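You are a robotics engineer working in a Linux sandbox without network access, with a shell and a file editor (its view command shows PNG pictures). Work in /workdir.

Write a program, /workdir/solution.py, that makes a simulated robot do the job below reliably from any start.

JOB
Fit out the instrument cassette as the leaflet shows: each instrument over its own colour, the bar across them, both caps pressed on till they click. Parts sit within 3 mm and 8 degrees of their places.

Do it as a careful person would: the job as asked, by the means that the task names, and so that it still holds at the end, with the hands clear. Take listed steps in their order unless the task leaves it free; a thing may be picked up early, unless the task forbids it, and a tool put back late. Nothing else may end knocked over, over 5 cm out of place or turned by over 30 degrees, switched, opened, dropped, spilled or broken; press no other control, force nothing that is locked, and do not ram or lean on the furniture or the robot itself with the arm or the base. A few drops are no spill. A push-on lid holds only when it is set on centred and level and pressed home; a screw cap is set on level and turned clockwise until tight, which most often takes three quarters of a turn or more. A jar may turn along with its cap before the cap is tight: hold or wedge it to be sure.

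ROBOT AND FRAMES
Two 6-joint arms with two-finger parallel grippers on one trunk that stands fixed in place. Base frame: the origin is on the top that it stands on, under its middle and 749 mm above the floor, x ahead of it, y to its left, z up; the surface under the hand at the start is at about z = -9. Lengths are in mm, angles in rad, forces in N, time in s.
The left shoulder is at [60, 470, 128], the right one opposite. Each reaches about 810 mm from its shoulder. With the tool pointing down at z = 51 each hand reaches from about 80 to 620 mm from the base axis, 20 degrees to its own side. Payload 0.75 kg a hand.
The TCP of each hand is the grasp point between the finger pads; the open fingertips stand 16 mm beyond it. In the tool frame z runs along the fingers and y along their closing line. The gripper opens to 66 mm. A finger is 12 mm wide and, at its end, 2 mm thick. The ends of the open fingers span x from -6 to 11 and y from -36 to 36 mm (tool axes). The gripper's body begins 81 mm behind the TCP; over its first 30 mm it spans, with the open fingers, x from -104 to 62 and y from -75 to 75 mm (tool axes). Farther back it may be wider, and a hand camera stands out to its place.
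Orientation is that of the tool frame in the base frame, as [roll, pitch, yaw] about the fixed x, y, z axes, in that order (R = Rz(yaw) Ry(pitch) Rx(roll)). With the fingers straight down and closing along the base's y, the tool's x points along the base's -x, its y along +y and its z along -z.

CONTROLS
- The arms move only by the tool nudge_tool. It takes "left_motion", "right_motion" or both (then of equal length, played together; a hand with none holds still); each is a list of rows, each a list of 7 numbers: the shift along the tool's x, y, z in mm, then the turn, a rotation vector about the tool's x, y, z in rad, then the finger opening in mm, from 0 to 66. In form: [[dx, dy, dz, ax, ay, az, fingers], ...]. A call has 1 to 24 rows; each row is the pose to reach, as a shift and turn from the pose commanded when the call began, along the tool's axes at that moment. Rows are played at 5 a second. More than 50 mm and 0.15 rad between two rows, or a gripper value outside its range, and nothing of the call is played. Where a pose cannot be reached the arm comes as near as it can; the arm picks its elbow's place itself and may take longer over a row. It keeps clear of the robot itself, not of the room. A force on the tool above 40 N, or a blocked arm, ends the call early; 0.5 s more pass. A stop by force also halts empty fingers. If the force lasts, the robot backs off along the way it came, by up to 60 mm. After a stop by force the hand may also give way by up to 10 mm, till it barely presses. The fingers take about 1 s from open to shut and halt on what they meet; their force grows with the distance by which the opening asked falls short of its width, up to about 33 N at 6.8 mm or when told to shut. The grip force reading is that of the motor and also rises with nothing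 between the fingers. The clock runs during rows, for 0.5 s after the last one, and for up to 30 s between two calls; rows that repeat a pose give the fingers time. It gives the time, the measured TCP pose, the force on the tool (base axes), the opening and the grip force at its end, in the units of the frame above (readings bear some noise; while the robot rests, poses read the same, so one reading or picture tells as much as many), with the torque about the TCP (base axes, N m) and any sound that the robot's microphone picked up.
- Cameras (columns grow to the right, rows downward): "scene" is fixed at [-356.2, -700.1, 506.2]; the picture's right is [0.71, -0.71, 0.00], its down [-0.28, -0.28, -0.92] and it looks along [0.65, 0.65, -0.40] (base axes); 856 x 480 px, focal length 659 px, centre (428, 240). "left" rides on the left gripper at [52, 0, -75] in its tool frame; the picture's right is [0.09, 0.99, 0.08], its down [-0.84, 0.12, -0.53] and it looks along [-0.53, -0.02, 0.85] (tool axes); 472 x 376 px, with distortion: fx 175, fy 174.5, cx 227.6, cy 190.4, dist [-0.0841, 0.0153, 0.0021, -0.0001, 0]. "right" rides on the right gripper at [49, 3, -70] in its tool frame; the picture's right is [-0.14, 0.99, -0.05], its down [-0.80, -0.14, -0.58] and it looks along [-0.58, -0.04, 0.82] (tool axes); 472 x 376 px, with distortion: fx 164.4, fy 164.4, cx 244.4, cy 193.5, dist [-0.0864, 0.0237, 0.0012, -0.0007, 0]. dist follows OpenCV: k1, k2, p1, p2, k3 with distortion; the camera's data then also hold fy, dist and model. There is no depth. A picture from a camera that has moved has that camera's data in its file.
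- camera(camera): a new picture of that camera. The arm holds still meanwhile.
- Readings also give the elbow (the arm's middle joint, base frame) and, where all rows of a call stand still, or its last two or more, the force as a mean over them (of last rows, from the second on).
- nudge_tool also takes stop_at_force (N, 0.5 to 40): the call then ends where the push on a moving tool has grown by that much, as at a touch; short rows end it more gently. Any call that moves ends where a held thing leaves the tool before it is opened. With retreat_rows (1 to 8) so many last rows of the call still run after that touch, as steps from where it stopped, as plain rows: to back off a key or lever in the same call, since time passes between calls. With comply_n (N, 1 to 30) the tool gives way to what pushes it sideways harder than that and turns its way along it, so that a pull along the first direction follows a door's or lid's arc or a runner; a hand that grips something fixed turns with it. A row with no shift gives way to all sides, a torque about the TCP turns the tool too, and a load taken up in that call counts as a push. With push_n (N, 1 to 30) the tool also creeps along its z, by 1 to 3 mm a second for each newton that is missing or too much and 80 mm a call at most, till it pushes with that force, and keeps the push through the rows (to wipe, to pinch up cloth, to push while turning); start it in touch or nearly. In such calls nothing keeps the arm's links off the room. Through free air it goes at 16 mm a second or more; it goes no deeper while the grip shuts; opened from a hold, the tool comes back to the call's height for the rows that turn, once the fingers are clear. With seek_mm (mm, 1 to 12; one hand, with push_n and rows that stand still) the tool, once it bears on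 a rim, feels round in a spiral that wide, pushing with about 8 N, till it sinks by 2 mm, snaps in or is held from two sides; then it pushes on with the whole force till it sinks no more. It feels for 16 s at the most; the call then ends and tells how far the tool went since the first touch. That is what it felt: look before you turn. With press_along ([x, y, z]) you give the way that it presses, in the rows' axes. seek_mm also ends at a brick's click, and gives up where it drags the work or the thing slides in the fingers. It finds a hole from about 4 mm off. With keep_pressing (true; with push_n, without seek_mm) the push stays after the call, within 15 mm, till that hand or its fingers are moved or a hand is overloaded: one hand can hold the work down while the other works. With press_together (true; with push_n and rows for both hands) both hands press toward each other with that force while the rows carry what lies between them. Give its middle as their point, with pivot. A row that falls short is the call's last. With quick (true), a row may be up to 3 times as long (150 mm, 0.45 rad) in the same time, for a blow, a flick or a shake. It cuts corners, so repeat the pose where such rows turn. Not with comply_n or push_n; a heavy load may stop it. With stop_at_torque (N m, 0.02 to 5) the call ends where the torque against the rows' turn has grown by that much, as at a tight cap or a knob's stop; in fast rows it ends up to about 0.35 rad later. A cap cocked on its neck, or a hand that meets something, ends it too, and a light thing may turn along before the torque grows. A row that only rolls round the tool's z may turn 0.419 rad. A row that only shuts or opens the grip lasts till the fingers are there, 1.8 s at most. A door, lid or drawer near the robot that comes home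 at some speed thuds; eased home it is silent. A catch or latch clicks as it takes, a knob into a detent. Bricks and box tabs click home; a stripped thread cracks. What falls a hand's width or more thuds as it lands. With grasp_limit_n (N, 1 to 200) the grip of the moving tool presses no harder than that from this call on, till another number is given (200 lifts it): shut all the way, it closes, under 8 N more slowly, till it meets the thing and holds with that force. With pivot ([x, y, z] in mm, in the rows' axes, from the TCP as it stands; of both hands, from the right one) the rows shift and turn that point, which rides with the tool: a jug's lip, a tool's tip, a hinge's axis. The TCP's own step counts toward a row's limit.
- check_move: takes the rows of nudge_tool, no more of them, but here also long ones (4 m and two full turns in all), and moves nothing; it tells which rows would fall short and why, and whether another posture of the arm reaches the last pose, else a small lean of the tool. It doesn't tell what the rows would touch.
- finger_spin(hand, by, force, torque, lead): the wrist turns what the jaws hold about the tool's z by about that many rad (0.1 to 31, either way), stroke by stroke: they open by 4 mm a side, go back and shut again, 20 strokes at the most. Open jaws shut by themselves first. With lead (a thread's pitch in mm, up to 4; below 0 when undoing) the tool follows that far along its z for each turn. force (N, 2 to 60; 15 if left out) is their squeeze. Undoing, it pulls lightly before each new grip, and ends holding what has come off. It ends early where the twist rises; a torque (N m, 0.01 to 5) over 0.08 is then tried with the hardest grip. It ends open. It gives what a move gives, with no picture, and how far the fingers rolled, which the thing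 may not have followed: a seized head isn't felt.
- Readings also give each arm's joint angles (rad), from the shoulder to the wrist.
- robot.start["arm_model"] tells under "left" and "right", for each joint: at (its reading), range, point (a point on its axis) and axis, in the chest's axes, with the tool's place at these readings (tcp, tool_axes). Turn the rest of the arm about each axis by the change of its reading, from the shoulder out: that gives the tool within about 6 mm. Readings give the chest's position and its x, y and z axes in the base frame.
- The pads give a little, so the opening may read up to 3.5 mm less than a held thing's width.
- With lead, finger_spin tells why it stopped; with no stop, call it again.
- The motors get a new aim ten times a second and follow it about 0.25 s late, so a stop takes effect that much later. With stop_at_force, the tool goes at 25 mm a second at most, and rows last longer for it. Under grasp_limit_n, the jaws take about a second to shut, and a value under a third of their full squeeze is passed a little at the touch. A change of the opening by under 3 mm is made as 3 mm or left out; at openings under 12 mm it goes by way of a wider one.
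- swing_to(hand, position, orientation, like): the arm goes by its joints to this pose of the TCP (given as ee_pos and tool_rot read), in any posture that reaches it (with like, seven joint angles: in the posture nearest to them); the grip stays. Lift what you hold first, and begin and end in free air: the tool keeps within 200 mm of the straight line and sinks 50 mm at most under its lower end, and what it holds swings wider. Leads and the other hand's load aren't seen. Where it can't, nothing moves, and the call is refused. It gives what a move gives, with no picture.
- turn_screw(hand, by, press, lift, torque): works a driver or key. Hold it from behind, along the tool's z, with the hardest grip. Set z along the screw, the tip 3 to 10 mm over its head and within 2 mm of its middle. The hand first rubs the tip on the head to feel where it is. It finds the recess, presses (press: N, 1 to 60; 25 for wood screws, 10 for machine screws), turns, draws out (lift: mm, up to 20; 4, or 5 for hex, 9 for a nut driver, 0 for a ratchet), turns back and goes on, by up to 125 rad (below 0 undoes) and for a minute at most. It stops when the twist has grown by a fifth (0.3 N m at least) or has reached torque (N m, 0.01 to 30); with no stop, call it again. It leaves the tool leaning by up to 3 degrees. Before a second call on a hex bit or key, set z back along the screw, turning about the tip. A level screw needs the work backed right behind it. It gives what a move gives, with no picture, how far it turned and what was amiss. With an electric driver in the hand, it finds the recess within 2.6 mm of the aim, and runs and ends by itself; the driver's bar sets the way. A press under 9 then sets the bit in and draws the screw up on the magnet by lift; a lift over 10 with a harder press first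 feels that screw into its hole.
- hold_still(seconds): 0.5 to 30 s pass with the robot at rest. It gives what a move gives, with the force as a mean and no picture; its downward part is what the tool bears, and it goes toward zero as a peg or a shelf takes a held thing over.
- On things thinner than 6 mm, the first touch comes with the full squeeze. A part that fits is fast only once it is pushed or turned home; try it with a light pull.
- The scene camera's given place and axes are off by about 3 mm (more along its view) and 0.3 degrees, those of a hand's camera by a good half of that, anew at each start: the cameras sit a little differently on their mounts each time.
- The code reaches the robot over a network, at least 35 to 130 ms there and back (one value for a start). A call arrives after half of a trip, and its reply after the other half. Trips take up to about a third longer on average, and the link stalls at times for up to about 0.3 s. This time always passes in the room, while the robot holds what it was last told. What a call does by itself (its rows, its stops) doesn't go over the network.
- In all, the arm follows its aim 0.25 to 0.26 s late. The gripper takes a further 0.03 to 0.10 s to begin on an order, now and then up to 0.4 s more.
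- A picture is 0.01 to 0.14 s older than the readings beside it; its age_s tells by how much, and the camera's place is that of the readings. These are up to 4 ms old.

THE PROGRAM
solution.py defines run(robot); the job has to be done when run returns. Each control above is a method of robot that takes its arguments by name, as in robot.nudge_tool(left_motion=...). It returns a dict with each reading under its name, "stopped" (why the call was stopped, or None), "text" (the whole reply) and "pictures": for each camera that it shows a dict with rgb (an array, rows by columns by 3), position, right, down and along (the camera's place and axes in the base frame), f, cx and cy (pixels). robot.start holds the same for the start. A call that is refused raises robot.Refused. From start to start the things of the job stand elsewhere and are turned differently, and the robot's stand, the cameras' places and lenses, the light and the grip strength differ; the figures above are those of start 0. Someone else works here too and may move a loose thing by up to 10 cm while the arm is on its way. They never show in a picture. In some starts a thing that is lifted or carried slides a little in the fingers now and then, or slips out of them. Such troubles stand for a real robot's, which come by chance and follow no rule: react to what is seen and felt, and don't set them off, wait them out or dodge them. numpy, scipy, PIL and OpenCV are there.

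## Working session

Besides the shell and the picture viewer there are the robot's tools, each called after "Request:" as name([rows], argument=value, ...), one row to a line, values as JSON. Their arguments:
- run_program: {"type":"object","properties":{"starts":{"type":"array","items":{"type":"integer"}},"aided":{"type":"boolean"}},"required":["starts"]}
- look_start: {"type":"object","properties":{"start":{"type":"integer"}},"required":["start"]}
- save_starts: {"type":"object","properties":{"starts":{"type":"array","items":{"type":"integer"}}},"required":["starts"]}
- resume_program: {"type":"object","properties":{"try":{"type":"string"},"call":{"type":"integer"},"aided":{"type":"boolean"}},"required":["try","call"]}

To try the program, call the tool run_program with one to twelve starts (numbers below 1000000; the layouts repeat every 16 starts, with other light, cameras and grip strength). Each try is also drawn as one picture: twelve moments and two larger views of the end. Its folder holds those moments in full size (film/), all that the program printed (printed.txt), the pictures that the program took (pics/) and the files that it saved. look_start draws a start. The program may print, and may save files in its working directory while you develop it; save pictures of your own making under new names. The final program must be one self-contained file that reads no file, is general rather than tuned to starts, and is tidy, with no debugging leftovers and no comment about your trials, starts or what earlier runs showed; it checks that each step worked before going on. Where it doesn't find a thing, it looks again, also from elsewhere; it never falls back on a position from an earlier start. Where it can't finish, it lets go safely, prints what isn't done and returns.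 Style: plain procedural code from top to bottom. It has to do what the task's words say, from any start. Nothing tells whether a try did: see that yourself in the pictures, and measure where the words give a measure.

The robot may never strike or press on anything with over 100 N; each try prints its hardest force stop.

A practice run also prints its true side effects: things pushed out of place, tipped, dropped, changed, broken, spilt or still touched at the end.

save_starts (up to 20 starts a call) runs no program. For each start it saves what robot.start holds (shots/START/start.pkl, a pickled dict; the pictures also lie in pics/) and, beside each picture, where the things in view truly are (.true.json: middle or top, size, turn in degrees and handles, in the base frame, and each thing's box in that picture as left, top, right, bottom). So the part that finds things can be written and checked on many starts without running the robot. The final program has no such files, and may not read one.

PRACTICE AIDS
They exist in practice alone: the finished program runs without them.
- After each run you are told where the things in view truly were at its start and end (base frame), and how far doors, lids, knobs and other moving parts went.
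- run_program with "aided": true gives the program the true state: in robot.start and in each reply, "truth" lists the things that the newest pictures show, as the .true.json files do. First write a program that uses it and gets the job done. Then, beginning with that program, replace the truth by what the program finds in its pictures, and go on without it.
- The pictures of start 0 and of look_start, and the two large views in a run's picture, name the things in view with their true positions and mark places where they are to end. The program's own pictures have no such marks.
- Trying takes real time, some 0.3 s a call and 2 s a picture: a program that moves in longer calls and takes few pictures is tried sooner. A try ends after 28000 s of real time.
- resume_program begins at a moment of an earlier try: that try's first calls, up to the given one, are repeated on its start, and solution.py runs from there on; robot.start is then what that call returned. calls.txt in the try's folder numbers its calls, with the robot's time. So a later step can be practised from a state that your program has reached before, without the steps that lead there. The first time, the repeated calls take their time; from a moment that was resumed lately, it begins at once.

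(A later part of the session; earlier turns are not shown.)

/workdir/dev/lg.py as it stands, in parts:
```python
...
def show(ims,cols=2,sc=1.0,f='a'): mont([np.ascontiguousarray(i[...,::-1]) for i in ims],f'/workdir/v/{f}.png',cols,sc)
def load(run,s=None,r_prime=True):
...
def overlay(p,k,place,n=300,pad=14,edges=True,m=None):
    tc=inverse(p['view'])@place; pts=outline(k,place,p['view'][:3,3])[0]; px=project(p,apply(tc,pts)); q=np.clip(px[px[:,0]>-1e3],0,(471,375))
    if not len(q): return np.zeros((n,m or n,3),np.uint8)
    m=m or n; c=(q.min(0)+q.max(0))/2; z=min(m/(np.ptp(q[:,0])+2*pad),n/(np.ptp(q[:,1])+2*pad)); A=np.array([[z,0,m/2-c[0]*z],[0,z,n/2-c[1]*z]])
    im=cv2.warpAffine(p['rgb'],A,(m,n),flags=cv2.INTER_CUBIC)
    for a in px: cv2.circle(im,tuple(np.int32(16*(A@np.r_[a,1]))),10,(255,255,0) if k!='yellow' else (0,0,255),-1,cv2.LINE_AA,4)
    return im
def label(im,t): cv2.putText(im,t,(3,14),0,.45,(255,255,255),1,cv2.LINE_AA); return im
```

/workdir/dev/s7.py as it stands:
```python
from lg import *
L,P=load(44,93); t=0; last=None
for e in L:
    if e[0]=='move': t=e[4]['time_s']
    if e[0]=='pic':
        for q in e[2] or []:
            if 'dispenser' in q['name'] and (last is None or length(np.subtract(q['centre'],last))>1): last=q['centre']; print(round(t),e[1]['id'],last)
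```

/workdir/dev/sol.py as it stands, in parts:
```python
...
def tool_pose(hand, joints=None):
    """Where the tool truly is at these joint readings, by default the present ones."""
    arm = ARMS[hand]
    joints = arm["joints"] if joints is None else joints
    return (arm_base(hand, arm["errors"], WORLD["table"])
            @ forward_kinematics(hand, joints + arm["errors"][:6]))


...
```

View /workdir/v/a.png

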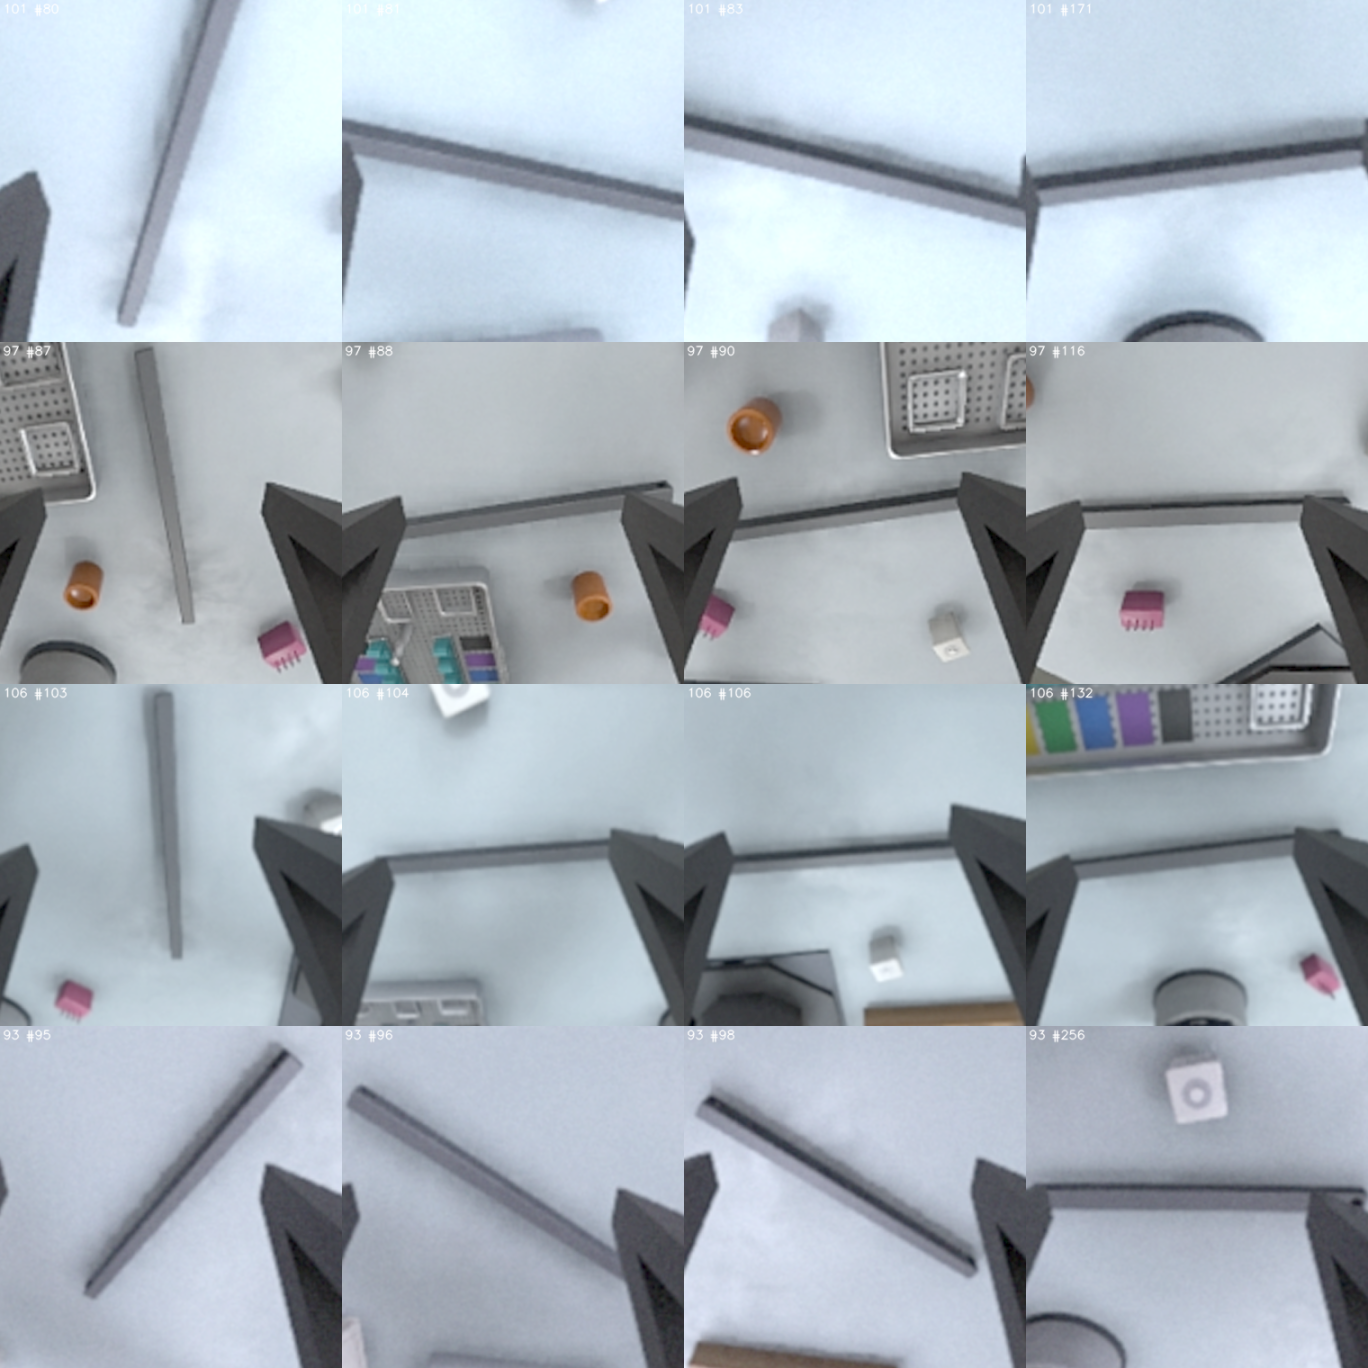

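Request:
run_program(starts=[97,100,106,101,93,84,86,87,88,89], aided=true)

```text
start 97: the program ran to its end; ended at 739 s after 451 calls; force stops 0; side effects: none; picture: runs/045_start97/film.png
truly, at the start (base frame, mm): instrument comb middle [97.0, 139.0, 1.0], turned 24.0 degrees; instrument comb middle [210.0, -183.0, 1.0], turned 34.0 degrees; red mirror middle [276.0, 499.0, 10.0], turned -89.0 degrees; orange probe middle [276.0, 540.0, 10.0], turned -89.0 degrees; yellow explorer middle [283.0, 292.0, 10.0], turned 91.0 degrees; green scaler middle [281.0, 332.0, 10.0], turned -89.0 degrees; blue plugger middle [279.0, 416.0, 10.0], turned -89.0 degrees; purple burnisher middle [281.0, 375.0, 10.0], turned -89.0 degrees; black excavator middle [278.0, 458.0, 10.0], turned -89.0 degrees; dappen pot middle [146.0, -39.0, 7.0], turned 90.0 degrees; bur holder middle [69.0, -224.0, 11.0], turned -45.0 degrees; pellet dispenser middle [304.0, -250.0, 7.0], turned -59.0 degrees; hold-down bar middle [210.0, -107.0, -4.0], turned 12.0 degrees; bar cap middle [385.0, 607.0, -2.0], turned 96.0 degrees; bar cap middle [142.0, 579.0, -2.0], turned 1.0 degrees; model premolar middle [395.0, -491.0, 20.0], turned -84.0 degrees
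truly, at the end (base frame, mm): instrument comb middle [340.0, 126.0, 5.0], turned -84.0 degrees; instrument comb middle [273.0, 119.0, 5.0], turned 96.0 degrees; red mirror middle [276.0, 499.0, 10.0], turned -89.0 degrees; orange probe middle [276.0, 540.0, 10.0], turned -89.0 degrees; yellow explorer middle [283.0, 292.0, 10.0], turned 91.0 degrees; green scaler middle [281.0, 332.0, 10.0], turned -89.0 degrees; blue plugger middle [279.0, 416.0, 10.0], turned -89.0 degrees; purple burnisher middle [281.0, 375.0, 10.0], turned -89.0 degrees; black excavator middle [278.0, 458.0, 10.0], turned -89.0 degrees; dappen pot middle [146.0, -39.0, 7.0], turned 90.0 degrees; bur holder middle [69.0, -224.0, 11.0], turned -45.0 degrees; pellet dispenser middle [304.0, -250.0, 7.0], turned -59.0 degrees; hold-down bar middle [306.0, 123.0, 23.0], turned 96.0 degrees; bar cap middle [385.0, 607.0, -2.0], turned 96.0 degrees; model molar middle [340.0, -442.0, 19.0], turned -84.0 degrees; model premolar middle [290.0, -448.0, 20.0], turned -84.0 degrees
197 Trying again: test drop
380 Trying again: test drop
430 Trying again: the comb has moved
602 Trying again: test drop
The cassette is fitted out.

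start 100: the program ran to its end; ended at 547 s after 376 calls; force stops 0; side effects: none; picture: runs/045_start100/film.png
truly, at the start (base frame, mm): instrument comb middle [472.0, 12.0, 9.0], turned 89.0 degrees; instrument comb middle [133.0, -9.0, 9.0], turned 93.0 degrees; red mirror middle [278.0, 406.0, 18.0], turned -109.0 degrees; orange probe middle [252.0, 329.0, 18.0], turned -109.0 degrees; yellow explorer middle [239.0, 290.0, 18.0], turned 71.0 degrees; green scaler middle [292.0, 444.0, 18.0], turned -109.0 degrees; blue plugger middle [319.0, 520.0, 18.0], turned -109.0 degrees; purple burnisher middle [266.0, 366.0, 18.0], turned -109.0 degrees; black excavator middle [305.0, 482.0, 18.0], turned -109.0 degrees; dappen pot middle [297.0, -167.0, 15.0], turned 92.0 degrees; bur holder middle [524.0, -360.0, 19.0], turned 105.0 degrees; pellet dispenser middle [353.0, -372.0, 15.0], turned -91.0 degrees; hold-down bar middle [362.0, -236.0, 5.0], turned 29.0 degrees; bar cap middle [521.0, 540.0, 6.0], turned 24.0 degrees; bar cap middle [402.0, 309.0, 6.0], turned 106.0 degrees; instrument cassette middle [350.0, 64.0, 22.0], turned -89.0 degrees
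truly, at the end (base frame, mm): instrument comb middle [318.0, 90.0, 13.0], turned 91.0 degrees; instrument comb middle [384.0, 90.0, 13.0], turned -89.0 degrees; red mirror middle [278.0, 406.0, 18.0], turned -109.0 degrees; orange probe middle [252.0, 329.0, 18.0], turned -109.0 degrees; yellow explorer middle [239.0, 290.0, 18.0], turned 71.0 degrees; blue plugger middle [319.0, 520.0, 18.0], turned -109.0 degrees; purple burnisher middle [266.0, 366.0, 18.0], turned -109.0 degrees; black excavator middle [305.0, 482.0, 18.0], turned -109.0 degrees; dappen pot middle [297.0, -167.0, 15.0], turned 92.0 degrees; bur holder middle [524.0, -360.0, 19.0], turned 105.0 degrees; pellet dispenser middle [353.0, -372.0, 15.0], turned -91.0 degrees; hold-down bar middle [351.0, 91.0, 30.0], turned -89.0 degrees; bar cap middle [521.0, 540.0, 6.0], turned 24.0 degrees; bar cap middle [402.0, 309.0, 6.0], turned 106.0 degrees; model molar middle [329.0, -472.0, 30.0], turned -89.0 degrees; model premolar middle [274.0, -473.0, 31.0], turned -89.0 degrees
193 Trying again: test drop
307 Trying again: test drop
404 Trying again: test drop
The cassette is fitted out.

start 106: the program ran to its end; ended at 529 s after 359 calls; force stops 0; side effects: none; picture: runs/045_start106/film.png
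truly, at the start (base frame, mm): instrument comb middle [158.0, 33.0, 5.0], turned -100.0 degrees; instrument comb middle [428.0, -380.0, 5.0], turned -89.0 degrees; red mirror middle [272.0, 324.0, 14.0], turned -118.0 degrees; orange probe middle [253.0, 289.0, 14.0], turned -118.0 degrees; yellow explorer middle [234.0, 253.0, 14.0], turned 62.0 degrees; green scaler middle [347.0, 466.0, 14.0], turned -118.0 degrees; blue plugger middle [310.0, 396.0, 14.0], turned -118.0 degrees; purple burnisher middle [329.0, 431.0, 14.0], turned -118.0 degrees; black excavator middle [291.0, 360.0, 14.0], turned -118.0 degrees; dappen pot middle [505.0, -292.0, 12.0], turned -149.0 degrees; bur holder middle [43.0, -128.0, 15.0], turned 42.0 degrees; pellet dispenser middle [224.0, -365.0, 12.0], turned 105.0 degrees; hold-down bar middle [206.0, -238.0, 1.0], turned -3.0 degrees; bar cap middle [201.0, 502.0, 3.0], turned 55.0 degrees; bar cap middle [394.0, 248.0, 3.0], turned -178.0 degrees; instrument cassette middle [354.0, 31.0, 19.0], turned -94.0 degrees
truly, at the end (base frame, mm): instrument comb middle [389.0, 56.0, 9.0], turned -94.0 degrees; instrument comb middle [323.0, 60.0, 9.0], turned 87.0 degrees; red mirror middle [272.0, 324.0, 14.0], turned -118.0 degrees; orange probe middle [253.0, 289.0, 14.0], turned -118.0 degrees; yellow explorer middle [234.0, 253.0, 14.0], turned 62.0 degrees; green scaler middle [347.0, 466.0, 14.0], turned -118.0 degrees; blue plugger middle [310.0, 396.0, 14.0], turned -118.0 degrees; purple burnisher middle [329.0, 431.0, 14.0], turned -118.0 degrees; black excavator middle [291.0, 360.0, 14.0], turned -118.0 degrees; dappen pot middle [505.0, -292.0, 12.0], turned -149.0 degrees; bur holder middle [43.0, -128.0, 15.0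], turned 42.0 degrees; pellet dispenser middle [129.0, -327.0, 9.0], turned 50.0 degrees; hold-down bar middle [356.0, 58.0, 27.0], turned -94.0 degrees; bar cap middle [201.0, 502.0, 3.0], turned 55.0 degrees; instrument rest middle [291.0, 360.0, 7.0], turned -118.0 degrees; model molar middle [320.0, -508.0, 25.0], turned -93.0 degrees
189 Trying again: test drop
237 Trying again: the comb has moved
334 Trying again: test drop
446 Trying again: test drop
The cassette is fitted out.

start 101: the program ran to its end; ended at 906 s after 660 calls; force stops 0; side effects: none; picture: runs/045_start101/film.png
truly, at the start (base frame, mm): instrument comb middle [299.0, -118.0, 2.0], turned -8.0 degrees; instrument comb middle [144.0, -6.0, 2.0], turned 83.0 degrees; red mirror middle [458.0, 403.0, 11.0], turned -113.0 degrees; orange probe middle [504.0, 511.0, 11.0], turned -113.0 degrees; yellow explorer middle [415.0, 295.0, 11.0], turned 67.0 degrees; green scaler middle [489.0, 475.0, 11.0], turned -113.0 degrees; blue plugger middle [474.0, 440.0, 11.0], turned -113.0 degrees; purple burnisher middle [445.0, 367.0, 11.0], turned -113.0 degrees; black excavator middle [429.0, 331.0, 11.0], turned -113.0 degrees; dappen pot middle [604.0, -153.0, 8.0], turned 92.0 degrees; bur holder middle [112.0, -262.0, 12.0], turned 121.0 degrees; pellet dispenser middle [281.0, -292.0, 8.0], turned -63.0 degrees; hold-down bar middle [319.0, -206.0, -2.0], turned -22.0 degrees; bar cap middle [264.0, 286.0, 0.0], turned -76.0 degrees; bar cap middle [156.0, 349.0, 0.0], turned -77.0 degrees; instrument rest middle [459.0, 403.0, 4.0], turned -113.0 degrees
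truly, at the end (base frame, mm): instrument comb middle [402.0, 118.0, 6.0], turned 89.0 degrees; instrument comb middle [339.0, 118.0, 6.0], turned 89.0 degrees; red mirror middle [458.0, 403.0, 11.0], turned -113.0 degrees; orange probe middle [504.0, 511.0, 11.0], turned -113.0 degrees; yellow explorer middle [415.0, 295.0, 11.0], turned 67.0 degrees; green scaler middle [489.0, 475.0, 11.0], turned -113.0 degrees; blue plugger middle [474.0, 440.0, 11.0], turned -113.0 degrees; purple burnisher middle [445.0, 367.0, 11.0], turned -113.0 degrees; black excavator middle [429.0, 331.0, 11.0], turned -113.0 degrees; dappen pot middle [604.0, -153.0, 8.0], turned 92.0 degrees; bur holder middle [112.0, -262.0, 12.0], turned 121.0 degrees; pellet dispenser middle [281.0, -292.0, 8.0], turned -63.0 degrees; hold-down bar middle [370.0, 118.0, 23.0], turned 89.0 degrees; bar cap middle [264.0, 286.0, 0.0], turned -76.0 degrees; bar cap middle [156.0, 349.0, 0.0], turned -77.0 degrees; model molar middle [340.0, -421.0, 23.0], turned -95.0 degrees
187 Trying again: test drop
296 Trying again: test drop
622 Trying again: test drop
752 Trying again: the left arm stopped: stopped in row 9 (left hand): the held thing left the tool; the commanded pose is now the measured one
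836 Trying again: the bar does not sit right
The cassette is fitted out.

start 93: the program ran to its end; ended at 855 s after 495 calls; force stops 0; side effects: none; picture: runs/045_start93/film.png
truly, at the start (base frame, mm): instrument comb middle [349.0, -184.0, 4.0], turned -15.0 degrees; instrument comb middle [353.0, -432.0, 4.0], turned -18.0 degrees; red mirror middle [341.0, 346.0, 13.0], turned -125.0 degrees; orange probe middle [431.0, 478.0, 13.0], turned -124.0 degrees; yellow explorer middle [296.0, 280.0, 13.0], turned -124.0 degrees; green scaler middle [386.0, 412.0, 13.0], turned -124.0 degrees; blue plugger middle [318.0, 313.0, 13.0], turned -124.0 degrees; purple burnisher middle [409.0, 445.0, 13.0], turned -124.0 degrees; black excavator middle [363.0, 379.0, 13.0], turned -124.0 degrees; dappen pot middle [108.0, -341.0, 11.0], turned -108.0 degrees; bur holder middle [567.0, -333.0, 14.0], turned -18.0 degrees; pellet dispenser middle [222.0, -69.0, 11.0], turned 11.0 degrees; hold-down bar middle [399.0, -287.0, 0.0], turned -33.0 degrees; bar cap middle [230.0, 91.0, 2.0], turned 115.0 degrees; bar cap middle [552.0, 241.0, 2.0], turned 65.0 degrees; instrument cassette middle [403.0, 17.0, 17.0], turned -99.0 degrees
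truly, at the end (base frame, mm): instrument comb middle [376.0, 48.0, 8.0], turned 81.0 degrees; instrument comb middle [440.0, 39.0, 8.0], turned 81.0 degrees; red mirror middle [341.0, 346.0, 13.0], turned -125.0 degrees; orange probe middle [431.0, 478.0, 13.0], turned -124.0 degrees; yellow explorer middle [296.0, 280.0, 13.0], turned -124.0 degrees; green scaler middle [386.0, 412.0, 13.0], turned -124.0 degrees; blue plugger middle [318.0, 313.0, 13.0], turned -124.0 degrees; purple burnisher middle [409.0, 445.0, 13.0], turned -124.0 degrees; black excavator middle [363.0, 379.0, 13.0], turned -124.0 degrees; dappen pot middle [108.0, -341.0, 11.0], turned -108.0 degrees; bur holder middle [567.0, -333.0, 14.0], turned -18.0 degrees; pellet dispenser middle [222.0, -69.0, 11.0], turned 11.0 degrees; hold-down bar middle [407.0, 44.0, 26.0], turned -99.0 degrees; bar cap middle [230.0, 91.0, 2.0], turned 115.0 degrees; bar cap middle [552.0, 241.0, 2.0], turned 65.0 degrees; instrument rest middle [363.0, 379.0, 6.0], turned -124.0 degrees
190 Trying again: test drop
238 Trying again: the comb is not where it was
276 Trying again: the comb is not where it was
318 Trying again: the comb has moved
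363 Trying again: the fingers did not get round the comb
410 Trying again: the comb has moved
458 Trying again: the fingers did not get round the comb
624 Trying again: test drop
718 Trying again: test drop
The cassette is fitted out.

start 84: the program ran to its end; ended at 1516 s after 911 calls; force stops 0; side effects: none; picture: runs/045_start84/film.png
truly, at the start (base frame, mm): instrument comb middle [472.0, 12.0, 9.0], turned 89.0 degrees; instrument comb middle [133.0, -9.0, 9.0], turned 93.0 degrees; red mirror middle [278.0, 406.0, 18.0], turned -109.0 degrees; orange probe middle [252.0, 329.0, 18.0], turned -109.0 degrees; yellow explorer middle [239.0, 290.0, 18.0], turned 71.0 degrees; green scaler middle [292.0, 444.0, 18.0], turned -109.0 degrees; blue plugger middle [319.0, 520.0, 18.0], turned -109.0 degrees; purple burnisher middle [266.0, 366.0, 18.0], turned -109.0 degrees; black excavator middle [305.0, 482.0, 18.0], turned -109.0 degrees; dappen pot middle [297.0, -167.0, 15.0], turned 92.0 degrees; bur holder middle [524.0, -360.0, 19.0], turned 105.0 degrees; pellet dispenser middle [353.0, -372.0, 15.0], turned -91.0 degrees; hold-down bar middle [362.0, -236.0, 5.0], turned 29.0 degrees; bar cap middle [521.0, 540.0, 6.0], turned 24.0 degrees; bar cap middle [402.0, 309.0, 6.0], turned 106.0 degrees; instrument cassette middle [350.0, 64.0, 22.0], turned -89.0 degrees
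truly, at the end (base frame, mm): instrument comb middle [317.0, 90.0, 13.0], turned 91.0 degrees; instrument comb middle [383.0, 91.0, 13.0], turned -89.0 degrees; red mirror middle [278.0, 406.0, 18.0], turned -109.0 degrees; orange probe middle [252.0, 329.0, 18.0], turned -109.0 degrees; yellow explorer middle [239.0, 290.0, 18.0], turned 71.0 degrees; green scaler middle [292.0, 444.0, 18.0], turned -109.0 degrees; blue plugger middle [319.0, 520.0, 18.0], turned -109.0 degrees; purple burnisher middle [266.0, 366.0, 18.0], turned -109.0 degrees; black excavator middle [305.0, 482.0, 18.0], turned -109.0 degrees; dappen pot middle [297.0, -167.0, 15.0], turned 92.0 degrees; bur holder middle [524.0, -360.0, 19.0], turned 105.0 degrees; pellet dispenser middle [353.0, -372.0, 15.0], turned -91.0 degrees; hold-down bar middle [350.0, 90.0, 30.0], turned 91.0 degrees; bar cap middle [521.0, 540.0, 6.0], turned 24.0 degrees; bar cap middle [402.0, 309.0, 6.0], turned 106.0 degrees; model molar middle [329.0, -472.0, 30.0], turned -89.0 degrees
196 Trying again: test drop
592 Trying again: test drop
690 Trying again: test drop
761 Trying again: the bar does not sit right
810 Trying again: the fingers missed the bar
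853 Trying again: the fingers missed the bar
901 Trying again: the fingers missed the bar
945 Trying again: the fingers missed the bar
1081 Trying again: the fingers missed the bar
1125 Trying again: the fingers missed the bar
1222 Trying again: the bar does not go into its place
1281 Trying again: the fingers missed the bar
1323 Trying again: the fingers missed the bar
The cassette is fitted out.

start 86: the program ran to its end; ended at 406 s after 253 calls; force stops 0; side effects: ic comb is still touched; picture: runs/045_start86/film.png
truly, at the start (base frame, mm): instrument comb middle [507.0, -302.0, 9.0], turned 148.0 degrees; instrument comb middle [188.0, -258.0, 9.0], turned -28.0 degrees; red mirror middle [356.0, 332.0, 17.0], turned -98.0 degrees; orange probe middle [372.0, 449.0, 17.0], turned -98.0 degrees; yellow explorer middle [344.0, 255.0, 17.0], turned 82.0 degrees; green scaler middle [367.0, 409.0, 17.0], turned 82.0 degrees; blue plugger middle [377.0, 487.0, 17.0], turned -98.0 degrees; purple burnisher middle [361.0, 371.0, 17.0], turned -98.0 degrees; black excavator middle [350.0, 294.0, 17.0], turned -98.0 degrees; dappen pot middle [140.0, -66.0, 15.0], turned 102.0 degrees; bur holder middle [158.0, 10.0, 18.0], turned -82.0 degrees; pellet dispenser middle [403.0, -168.0, 15.0], turned -82.0 degrees; hold-down bar middle [390.0, -217.0, 5.0], turned 13.0 degrees; bar cap middle [488.0, 446.0, 6.0], turned 149.0 degrees; bar cap middle [455.0, 262.0, 6.0], turned 103.0 degrees; instrument rest middle [361.0, 371.0, 11.0], turned -98.0 degrees
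truly, at the end (base frame, mm): instrument comb middle [314.0, 99.0, 132.0], turned -90.0 degrees; instrument comb middle [327.0, 187.0, 12.0], turned -96.0 degrees; red mirror middle [345.0, 393.0, 17.0], turned -97.0 degrees; orange probe middle [360.0, 509.0, 17.0], turned -97.0 degrees; yellow explorer middle [334.0, 316.0, 17.0], turned 83.0 degrees; green scaler middle [355.0, 471.0, 17.0], turned 83.0 degrees; blue plugger middle [364.0, 548.0, 17.0], turned -97.0 degrees; purple burnisher middle [350.0, 432.0, 17.0], turned -97.0 degrees; black excavator middle [340.0, 354.0, 17.0], turned -97.0 degrees; dappen pot middle [140.0, -66.0, 15.0], turned 102.0 degrees; bur holder middle [158.0, 10.0, 18.0], turned -82.0 degrees; pellet dispenser middle [403.0, -168.0, 15.0], turned -82.0 degrees; hold-down bar middle [390.0, -217.0, 5.0], turned 13.0 degrees; bar cap middle [488.0, 446.0, 6.0], turned 149.0 degrees; bar cap middle [455.0, 262.0, 6.0], turned 103.0 degrees; instrument cassette middle [293.0, 163.0, 21.0], turned -96.0 degrees
184 Trying again: test drop
279 Trying again: test drop
325 Trying again: the comb has moved
389 Trying again: the right arm cannot reach that far
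390 Trying again: the right arm has no free way
391 Trying again: the right arm has no free way
392 Trying again: the right arm has no free way
393 Trying again: the right arm has no free way
394 Trying again: the right arm has no free way
396 Trying again: the right arm has no free way
396 Trying again: the right arm has no free way
398 Trying again: the right arm has no free way
398 Trying again: the right arm has no free way
399 Trying again: the right arm has no free way
400 Trying again: the right arm has no free way
FAILED the comb could not be fitted
e: print("FAILED", e); back_off(WORLD["working"])  #DBG
                                                  ~~~~~~~~^^^^^^^^^^^^^^^^^^
  File "solution.py", line 1664, in back_off
    set_down(hand, load["pick"])
    ~~~~~~~~^^^^^^^^^^^^^^^^^^^^
  File "solution.py", line 1651, in set_down
    travel(hand, raised(tool, 60))
    ~~~~~~^^^^^^^^^^^^^^^^^^^^^^^^
  File "solution.py", line 858, in travel
    raise NoWay(f"the {hand} arm has no free way")
<run_path>.NoWay: the right arm has no free way

Stopped, as the right arm has no free way. Not fitted: comb, bar.
While clearing the hands: the right arm has no free way
While clearing the hands: the right arm has no free way
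While clearing the hands: the right arm has no free way

start 87: the program ran to its end; ended at 602 s after 370 calls; force stops 0; side effects: none; picture: runs/045_start87/film.png
truly, at the start (base frame, mm): instrument comb middle [339.0, -92.0, 9.0], turned 3.0 degrees; instrument comb middle [413.0, -164.0, 9.0], turned 2.0 degrees; red mirror middle [261.0, 366.0, 18.0], turned -92.0 degrees; orange probe middle [267.0, 531.0, 18.0], turned -92.0 degrees; yellow explorer middle [263.0, 448.0, 18.0], turned 88.0 degrees; green scaler middle [257.0, 282.0, 18.0], turned 88.0 degrees; blue plugger middle [265.0, 490.0, 18.0], turned -92.0 degrees; purple burnisher middle [258.0, 324.0, 18.0], turned -92.0 degrees; black excavator middle [262.0, 407.0, 18.0], turned -92.0 degrees; dappen pot middle [496.0, -95.0, 15.0], turned -9.0 degrees; bur holder middle [440.0, -265.0, 19.0], turned 157.0 degrees; pellet dispenser middle [231.0, 20.0, 15.0], turned -48.0 degrees; hold-down bar middle [289.0, -197.0, 4.0], turned 1.0 degrees; bar cap middle [428.0, 589.0, 6.0], turned 76.0 degrees; bar cap middle [497.0, 158.0, 6.0], turned 57.0 degrees; instrument cassette middle [379.0, 99.0, 22.0], turned -89.0 degrees
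truly, at the end (base frame, mm): instrument comb middle [413.0, 129.0, 13.0], turned 91.0 degrees; instrument comb middle [346.0, 127.0, 13.0], turned 91.0 degrees; red mirror middle [261.0, 366.0, 18.0], turned -92.0 degrees; orange probe middle [267.0, 531.0, 18.0], turned -92.0 degrees; yellow explorer middle [263.0, 448.0, 18.0], turned 88.0 degrees; green scaler middle [257.0, 282.0, 18.0], turned 88.0 degrees; blue plugger middle [265.0, 490.0, 18.0], turned -92.0 degrees; purple burnisher middle [258.0, 324.0, 18.0], turned -92.0 degrees; black excavator middle [262.0, 407.0, 18.0], turned -92.0 degrees; dappen pot middle [496.0, -95.0, 15.0], turned -9.0 degrees; bur holder middle [440.0, -265.0, 19.0], turned 157.0 degrees; pellet dispenser middle [231.0, 20.0, 15.0], turned -48.0 degrees; hold-down bar middle [379.0, 128.0, 31.0], turned 91.0 degrees; bar cap middle [428.0, 589.0, 6.0], turned 76.0 degrees; bar cap middle [497.0, 158.0, 6.0], turned 57.0 degrees; model molar middle [377.0, -441.0, 29.0], turned -57.0 degrees
196 Trying again: test drop
295 Trying again: test drop
344 Trying again: the comb has moved
450 Trying again: test drop
The cassette is fitted out.

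start 88: the program ran to its end; ended at 550 s after 366 calls; force stops 0; side effects: none; picture: runs/045_start88/film.png
truly, at the start (base frame, mm): instrument comb middle [182.0, -7.0, 2.0], turned -82.0 degrees; instrument comb middle [130.0, -276.0, 2.0], turned -93.0 degrees; red mirror middle [376.0, 466.0, 11.0], turned 87.0 degrees; orange probe middle [367.0, 267.0, 11.0], turned 87.0 degrees; yellow explorer middle [374.0, 426.0, 11.0], turned -93.0 degrees; green scaler middle [371.0, 346.0, 11.0], turned 87.0 degrees; blue plugger middle [369.0, 307.0, 11.0], turned 87.0 degrees; purple burnisher middle [372.0, 386.0, 11.0], turned 87.0 degrees; black excavator middle [364.0, 228.0, 11.0], turned -93.0 degrees; dappen pot middle [472.0, -255.0, 8.0], turned -150.0 degrees; bur holder middle [460.0, -400.0, 12.0], turned -119.0 degrees; pellet dispenser middle [264.0, -264.0, 8.0], turned 66.0 degrees; hold-down bar middle [355.0, -206.0, -2.0], turned -4.0 degrees; bar cap middle [238.0, 168.0, 0.0], turned 29.0 degrees; instrument cassette middle [350.0, 38.0, 15.0], turned -90.0 degrees; instrument rest middle [370.0, 346.0, 4.0], turned -93.0 degrees
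truly, at the end (base frame, mm): instrument comb middle [382.0, 64.0, 6.0], turned -90.0 degrees; instrument comb middle [319.0, 65.0, 6.0], turned -90.0 degrees; red mirror middle [376.0, 466.0, 11.0], turned 87.0 degrees; orange probe middle [367.0, 267.0, 11.0], turned 87.0 degrees; yellow explorer middle [374.0, 426.0, 11.0], turned -93.0 degrees; green scaler middle [371.0, 346.0, 11.0], turned 87.0 degrees; blue plugger middle [369.0, 307.0, 11.0], turned 87.0 degrees; purple burnisher middle [372.0, 386.0, 11.0], turned 87.0 degrees; black excavator middle [364.0, 228.0, 11.0], turned -93.0 degrees; dappen pot middle [472.0, -255.0, 8.0], turned -150.0 degrees; bur holder middle [460.0, -400.0, 12.0], turned -119.0 degrees; pellet dispenser middle [264.0, -264.0, 8.0], turned 66.0 degrees; hold-down bar middle [350.0, 65.0, 23.0], turned 90.0 degrees; bar cap middle [238.0, 168.0, 0.0], turned 29.0 degrees; model premolar middle [300.0, -465.0, 25.0], turned -107.0 degrees; model molar middle [354.0, -482.0, 24.0], turned -107.0 degrees
192 Trying again: test drop
377 Trying again: test drop
472 Trying again: test drop
The cassette is fitted out.

start 89: the program ran to its end; ended at 707 s after 457 calls; force stops 0; side effects: none; picture: runs/045_start89/film.png
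truly, at the start (base frame, mm): instrument comb middle [176.0, 8.0, 8.0], turned -113.0 degrees; instrument comb middle [255.0, -180.0, 8.0], turned -47.0 degrees; red mirror middle [349.0, 271.0, 17.0], turned 99.0 degrees; orange probe middle [316.0, 465.0, 17.0], turned -81.0 degrees; yellow explorer middle [353.0, 234.0, 17.0], turned 99.0 degrees; green scaler middle [329.0, 388.0, 17.0], turned -81.0 degrees; blue plugger middle [335.0, 350.0, 17.0], turned -81.0 degrees; purple burnisher middle [323.0, 427.0, 17.0], turned -81.0 degrees; black excavator middle [343.0, 310.0, 17.0], turned 99.0 degrees; dappen pot middle [230.0, -368.0, 14.0], turned 156.0 degrees; bur holder middle [393.0, -391.0, 18.0], turned -117.0 degrees; pellet dispenser middle [509.0, -291.0, 14.0], turned 42.0 degrees; hold-down bar middle [296.0, -290.0, 4.0], turned -10.0 degrees; bar cap middle [493.0, -30.0, 6.0], turned 19.0 degrees; bar cap middle [523.0, 362.0, 6.0], turned 49.0 degrees; instrument cassette middle [385.0, 12.0, 21.0], turned -96.0 degrees
truly, at the end (base frame, mm): instrument comb middle [420.0, 34.0, 12.0], turned 84.0 degrees; instrument comb middle [357.0, 41.0, 12.0], turned -96.0 degrees; red mirror middle [349.0, 271.0, 17.0], turned 99.0 degrees; orange probe middle [316.0, 465.0, 17.0], turned -81.0 degrees; yellow explorer middle [353.0, 234.0, 17.0], turned 99.0 degrees; green scaler middle [329.0, 388.0, 17.0], turned -81.0 degrees; blue plugger middle [335.0, 350.0, 17.0], turned -81.0 degrees; purple burnisher middle [323.0, 427.0, 17.0], turned -81.0 degrees; black excavator middle [343.0, 310.0, 17.0], turned 99.0 degrees; dappen pot middle [230.0, -368.0, 14.0], turned 156.0 degrees; bur holder middle [393.0, -391.0, 18.0], turned -117.0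 degrees; pellet dispenser middle [509.0, -291.0, 14.0], turned 42.0 degrees; hold-down bar middle [389.0, 38.0, 29.0], turned -96.0 degrees; bar cap middle [493.0, -30.0, 6.0], turned 19.0 degrees; bar cap middle [523.0, 362.0, 6.0], turned 49.0 degrees; instrument rest middle [335.0, 350.0, 10.0], turned -81.0 degrees
187 Trying again: test drop
244 Trying again: the fingers did not get round the comb
404 Trying again: test drop
565 Trying again: test drop
632 Trying again: the bar does not sit right
The cassette is fitted out.
```

```bash
cd /workdir && awk '$1>=325 && $1<=392' runs/045_start86/notes.txt | cut -c1-200; echo; awk '$1>=686' runs/045_start84/notes.txt | grep -E " (lies|plan|grip|SETBACK|check|down) " | cut -c1-120
```

```text
325 near 61 [ 0.53 -0.11  0.  ] 0.01
325 SETBACK the comb has moved
325 ==== comb
335 cassette 62 (array([0, 0]), array([-44.,   9.]), 362) [np.int64(330)] [0.26 0.15 0.02] [ 0.06 -0.36 -0.19]
352 lies 63 [ 591.26 -299.03    0.16] [0. 0. 1.] 0.98
352 travel [ 1.23 15.  ]
370 over 67 [ 0.12  0.09 -0.  ] 0.98
370 plan right 1.8 [-3.57  0.   24.21] [-0.56  0.   -0.83] [-0.83  0.    0.56]
374 near 68 [ 0.23 -0.08  0.01] 0.97
375 settle 1 [0.41 0.34 0.99]
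376 settle 1 [-0.13  0.02  0.85]
378 grip 11.9 12.9 [0.4  0.81 0.06]
380 held 69 [-0.79  0.11  0.58 -4.2  11.92 -6.03] 0.89 0.92
380 changed
380 travel [-26.3]
380 tight 0 17 [-26.3  15. ] [ 634 -954 -500 2697 1108 1500]457/350/455 [ 594.48 -300.61   83.65] [322.49 104.55  91.37]
389 held 70 [ -3.54   0.14   0.78  62.78 222.19 -13.31] 0.22 0.58
389 changed
389 cassette 70 (array([14,  9]), array([-36., -28.]), 87) [np.int64(73)] [-89.99 -58.25   0.01] [  0.27  -1.58 -72.07]
389 SETBACK the right arm cannot reach that far
389 ==== comb
390 travel [-28.92 -26.09]
390 tight 33 34 [ 15.   -26.09] [ 634 -954 -500 2697 1108 1500]457/350/455 [320.45 104.72  90.33] [ 594.19 -300.38   84.38]
390 SETBACK the right arm has no free way
390 ==== comb
391 travel [-28.62 -26.09]
391 tight 33 34 [ 15.   -26.09] [ 634 -954 -500 2697 1108 1500]457/350/455 [320.27 104.48  92.82] [ 594.19 -300.38   84.38]
391 SETBACK the right arm has no free way
391 ==== comb
392 travel [-28.39 -26.09]
392 tight 33 34 [ 15.   -26.09] [ 634 -954 -500 2697 1108 1500]457/350/455 [320.28 104.25  95.09] [ 594.19 -300.38   84.38]
392 SETBACK the right arm has no free way
392 ==== comb

690 SETBACK test drop
716 lies 103 [ 343.63 -200.56    0.06] [0. 0. 1.] 0.98
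728 plan right 2.88 [-5.75  0.   20.62] [-0.45  0.   -0.89] [-0.89  0.    0.45]
736 grip 14.3 15.35 [-1.04  0.19  0.74]
751 down [ 0.12  0.59  0.03  0.12  0.57 -0.3 ] [ 7.8  9.5 11.9]
761 check 114 [  1.01   0.     4.42   6.4  -16.21  -0.7 ] 0.68
761 SETBACK the bar does not sit right
785 lies 116 [346.61  83.64  35.96] [-0.  1. -0.] 0.79
801 plan left 30.97 [-0.04 16.    5.72] [ 0. -1.  0.] [-1. -0.  0.]
810 grip 14.3 11.44 [0.13 0.02 1.23]
810 SETBACK the fingers missed the bar
834 lies 123 [346.89  78.6   35.59] [0. 1. 0.] 0.83
845 plan left 31.33 [ 0.   16.    5.72] [-0. -1. -0.] [ 1. -0. -0.]
853 grip 14.3 11.44 [ 0.45 -0.85  0.38]
853 SETBACK the fingers missed the bar
877 lies 130 [346.08  84.7   36.47] [-0.  1.  0.] 0.82
893 plan left 32.94 [-0.08 16.    5.72] [ 0. -1. -0.] [-1. -0. -0.]
901 grip 14.3 11.44 [-0.03  0.21  0.04]
901 SETBACK the fingers missed the bar
926 lies 137 [346.08  84.44  36.51] [-0.01  1.   -0.  ] 0.83
937 plan left 32.92 [-0.1  16.    5.72] [ 0.01 -1.    0.  ] [ 1.    0.01 -0.  ]
945 grip 14.3 11.44 [-0.35 -0.22  1.06]
945 SETBACK the fingers missed the bar
969 lies 144 [351.62  90.53  30.68] [ 0. -0.  1.] 0.64
1056 lies 162 [346.73  84.09  34.37] [-0.  1.  0.] 0.85
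1073 plan left 34.97 [-0.04 16.    5.72] [ 0. -1. -0.] [-1. -0. -0.]
1081 grip 14.3 11.44 [ 0.29 -1.16  0.44]
1081 SETBACK the fingers missed the bar
1105 lies 169 [347.52  77.42  35.6 ] [ 0.02  1.   -0.  ] 0.8
1117 plan left 34.81 [ 0.25 16.    5.72] [-0.02 -1.    0.  ] [ 1.   -0.02  0.  ]
1125 grip 14.3 11.44 [ 1.17  0.38 -0.43]
1125 SETBACK the fingers missed the bar
1149 lies 176 [353.03  83.68  31.65] [-0.01  0.    1.  ] 0.75
1159 plan left 0. [39.  0. 20.] [ 0.  0. -1.] [ 1. -0.  0.]
1168 grip 14.3 15.35 [-0.65 -0.15 -0.92]
1222 SETBACK the bar does not go into its place
1257 lies 191 [347.21  84.02  36.24] [-0.01  1.   -0.  ] 0.81
1273 plan left 36.92 [-0.1  16.    5.72] [ 0.01 -1.    0.  ] [-1.   -0.01  0.  ]
1281 grip 14.3 11.44 [-0.32  0.9   1.87]
1281 SETBACK the fingers missed the bar
1305 lies 198 [346.84  84.28  36.83] [-0.01  1.   -0.  ] 0.81
1315 plan left 36.94 [-0.09 16.    5.72] [ 0.01 -1.    0.  ] [ 1.    0.01 -0.  ]
1323 grip 14.3 11.44 [-0.15  0.06 -0.23]
1323 SETBACK the fingers missed the bar
1347 lies 205 [352.12  92.18  30.47] [ 0. -0.  1.] 0.64
1434 lies 223 [352.76  90.6   27.4 ] [-0.01  0.    1.  ] 0.72
1462 lies 227 [352.49  82.15  31.39] [-0.01 -0.    1.  ] 0.77
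1477 plan left 0.14 [-36.29   0.    20.62] [-0.17  0.   -0.99] [-0.99  0.    0.17]
1485 grip 14.3 15.35 [-0.31  0.58  0.77]
1499 down [ 0.15  0.09 -0.87  0.15  0.   -1.31] [ 3.3 -6.  13.8]
1509 check 238 [-0.56  0.42  3.21  5.32 19.35  2.68] 0.67
```

```bash
cd /workdir/dev && sed -i 's/load(44,93)/load(45,106)/' s7.py && python3 s7.py; awk '$1>=300 && $1<=470' ../runs/045_start106/notes.txt | grep -E " (lies|plan|grip|SETBACK|travel|held) " | cut -c1-120
```

```text
11 0 [224.0, -365.0, 12.0]
503 85 [129.0, -327.0, 9.0]
316 plan right 0.4 [-15.7    0.    24.62] [ 0.17  0.   -0.99] [-0.99  0.   -0.17]
324 grip 12.6 13.3 [ 0.2  -0.31  0.54]
326 held 61 [ 0.13  0.24 -1.2  13.46  6.08 -7.  ] 0.84 0.93
334 SETBACK test drop
360 lies 63 [ 420.95 -379.54    0.32] [-0. -0.  1.] 0.98
371 plan right 0.4 [15.7  -0.   24.62] [-0.17  0.   -0.99] [ 0.99 -0.   -0.17]
378 grip 12.6 13.3 [0.03 0.83 0.61]
380 held 69 [-0.1   0.2  -0.62 15.93 -2.84  0.16] 0.86 0.9
380 travel [-47.    13.29]
390 held 70 [ 0.11  0.06 -0.43 -2.53  5.85  0.78] 0.91 0.89
392 held 71 [ 0.22  0.15 -0.72 -3.89  9.2   1.31] 0.92 0.92
396 held 72 [  0.15   0.28   0.16 -15.46   7.02  -0.23] 0.75 0.76
410 plan right 0.4 [-41.71   0.    20.62] [ 0.17  0.   -0.99] [-0.99  0.   -0.17]
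418 grip 14.4 15.3 [-0.77 -0.51  0.67]
420 held 77 [-0.    0.13  0.47  0.75 -7.33 -8.15] 0.62 0.85
446 SETBACK test drop
```

```bash
cd /workdir/dev && cat > s7.py <<'E'
from lg import *
L,P=load(45,106); t=0
for e in L:
    if e[0]=='move':
        t=e[4]['time_s']
        if 470<t<510: print('   ',round(t),e[1],np.array(e[4][e[1]+'_ee_pos']),np.array(e[4][e[1]+'_force']))
    if e[0]=='note' and 470<e[1]<510: print('   ',e[2][:120])
    if e[0]=='pic' and t>400:
        print(round(t),e[1]['id'],[q['centre'] for q in e[2] or [] if 'dispenser' in q['name']])
L,P=load(45,86)
G=[];t=0
for e in L:
    if e[0]=='move':
        t=e[4]['time_s']
        if 377<t<390: G.append((e[2],e[3]))
print(np.array([tool_pose('right',q)[:3,3] for q in np.linspace(G[-3][1] if False else [g for g in G if tool_pose('right',g[1])[0,3]>550][-1][1],G[-1][1],9)]))
L,P=load(45,84)
F=[e for e in L if e[0]=='fit' and e[2]=='bar' and (e[4]=='check' or e[4]=='lies' and 116<=e[1]<120)][:6]
show([label(overlay(P[e[1]],'bar',e[3],n=400,m=480),'%d'%e[1]) for e in F],3)
E
python3 s7.py
```

```text
404 73 [[224.0, -365.0, 12.0]]
406 74 [[224.0, -365.0, 12.0]]
410 75 [[224.0, -365.0, 12.0]]
413 76 [[224.0, -365.0, 12.0]]
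420 77 [[224.0, -365.0, 12.0]]
457 78 []
464 79 []
468 80 []
    471 right [ 126.1 -240.1  157.7] [ -1.9 -12.1  -4.4]
471 81 []
    475 right [ 206.5 -159.4  157.2] [ -6.8 -11.4  -4.4]
475 82 []
    lies 79 [ 211.29 -276.38    0.16] [0. 0. 1.] 0.94
    490 right [ 254.3 -223.5  151.8] [ 9.2 11.   0.9]
    493 right [ 272.9 -261.6  149.5] [10.3  9.6  2.6]
493 83 []
    over 83 [-0.03 -0.06 -0.26] 0.87
    plan right 0.55 [41.71 -0.   20.62] [-0.17  0.   -0.99] [ 0.99 -0.   -0.17]
    496 right [ 253.6 -267.3   70.6] [2.  0.7 7. ]
    497 right [ 253.  -265.6   36.2] [3.3 1.3 6.5]
497 84 []
    near 84 [-0.   -0.18 -0.49] 0.61
    498 right [ 253.7 -266.5   23.8] [1.3 0.7 5.9]
    settle 1 [0.08 0.13 0.63]
    500 right [ 253.8 -266.8   16.2] [1.9 3.1 7.3]
    settle 1 [ 0.27 -0.13  1.36]
    501 right [ 253.9 -266.6   15.3] [0.9 2.4 7.1]
    grip 14.4 15.3 [ 0.17  0.05 -0.66]
    503 right [ 254.1 -267.    77.4] [ -1.   -0.9 -10.6]
503 85 [[129.0, -327.0, 9.0]]
    held 85 [ -0.     0.15  -0.13  12.66  -5.86 -11.28] 0.53 0.87
    changed
    507 right [353.5  14.8  78.6] [-15.  -22.5  -4.1]
507 86 [[129.0, -327.0, 9.0]]
    held 86 [ -0.     0.31  -1.6  -15.56  76.75  10.63] 0.26 0.81
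    changed
    cassette 86 (array([0, 0]), array([-31.,  -8.]), 135) [np.int64(107)] [ 0.26 -0.4  -0.03] [ 1.86  0.13 -0.05]
    509 right [352.6  14.9  67.5] [14.  22.2 -1. ]
509 87 [[129.0, -327.0, 9.0]]
    held 87 [ 0.    0.11 -2.21 10.62 13.23 -3.03] 0.81 0.77
    cassette 87 (array([0, 0]), array([-30.,  -9.]), 124) [np.int64(86)] [0.19 0.15 0.15] [ 0.84  0.17 -0.22]
513 88 [[129.0, -327.0, 9.0]]
521 89 [[129.0, -327.0, 9.0]]
523 90 [[129.0, -327.0, 9.0]]
[[ 594.48 -300.61   83.65]
 [ 578.42 -243.33   77.11]
 [ 556.92 -186.44   72.43]
 [ 529.97 -130.7    69.75]
 [ 497.67  -76.84   69.14]
 [ 460.22  -25.62   70.67]
 [ 417.93   22.27   74.34]
 [ 371.25   66.16   80.15]
 [ 320.67  105.47   88.04]]
```

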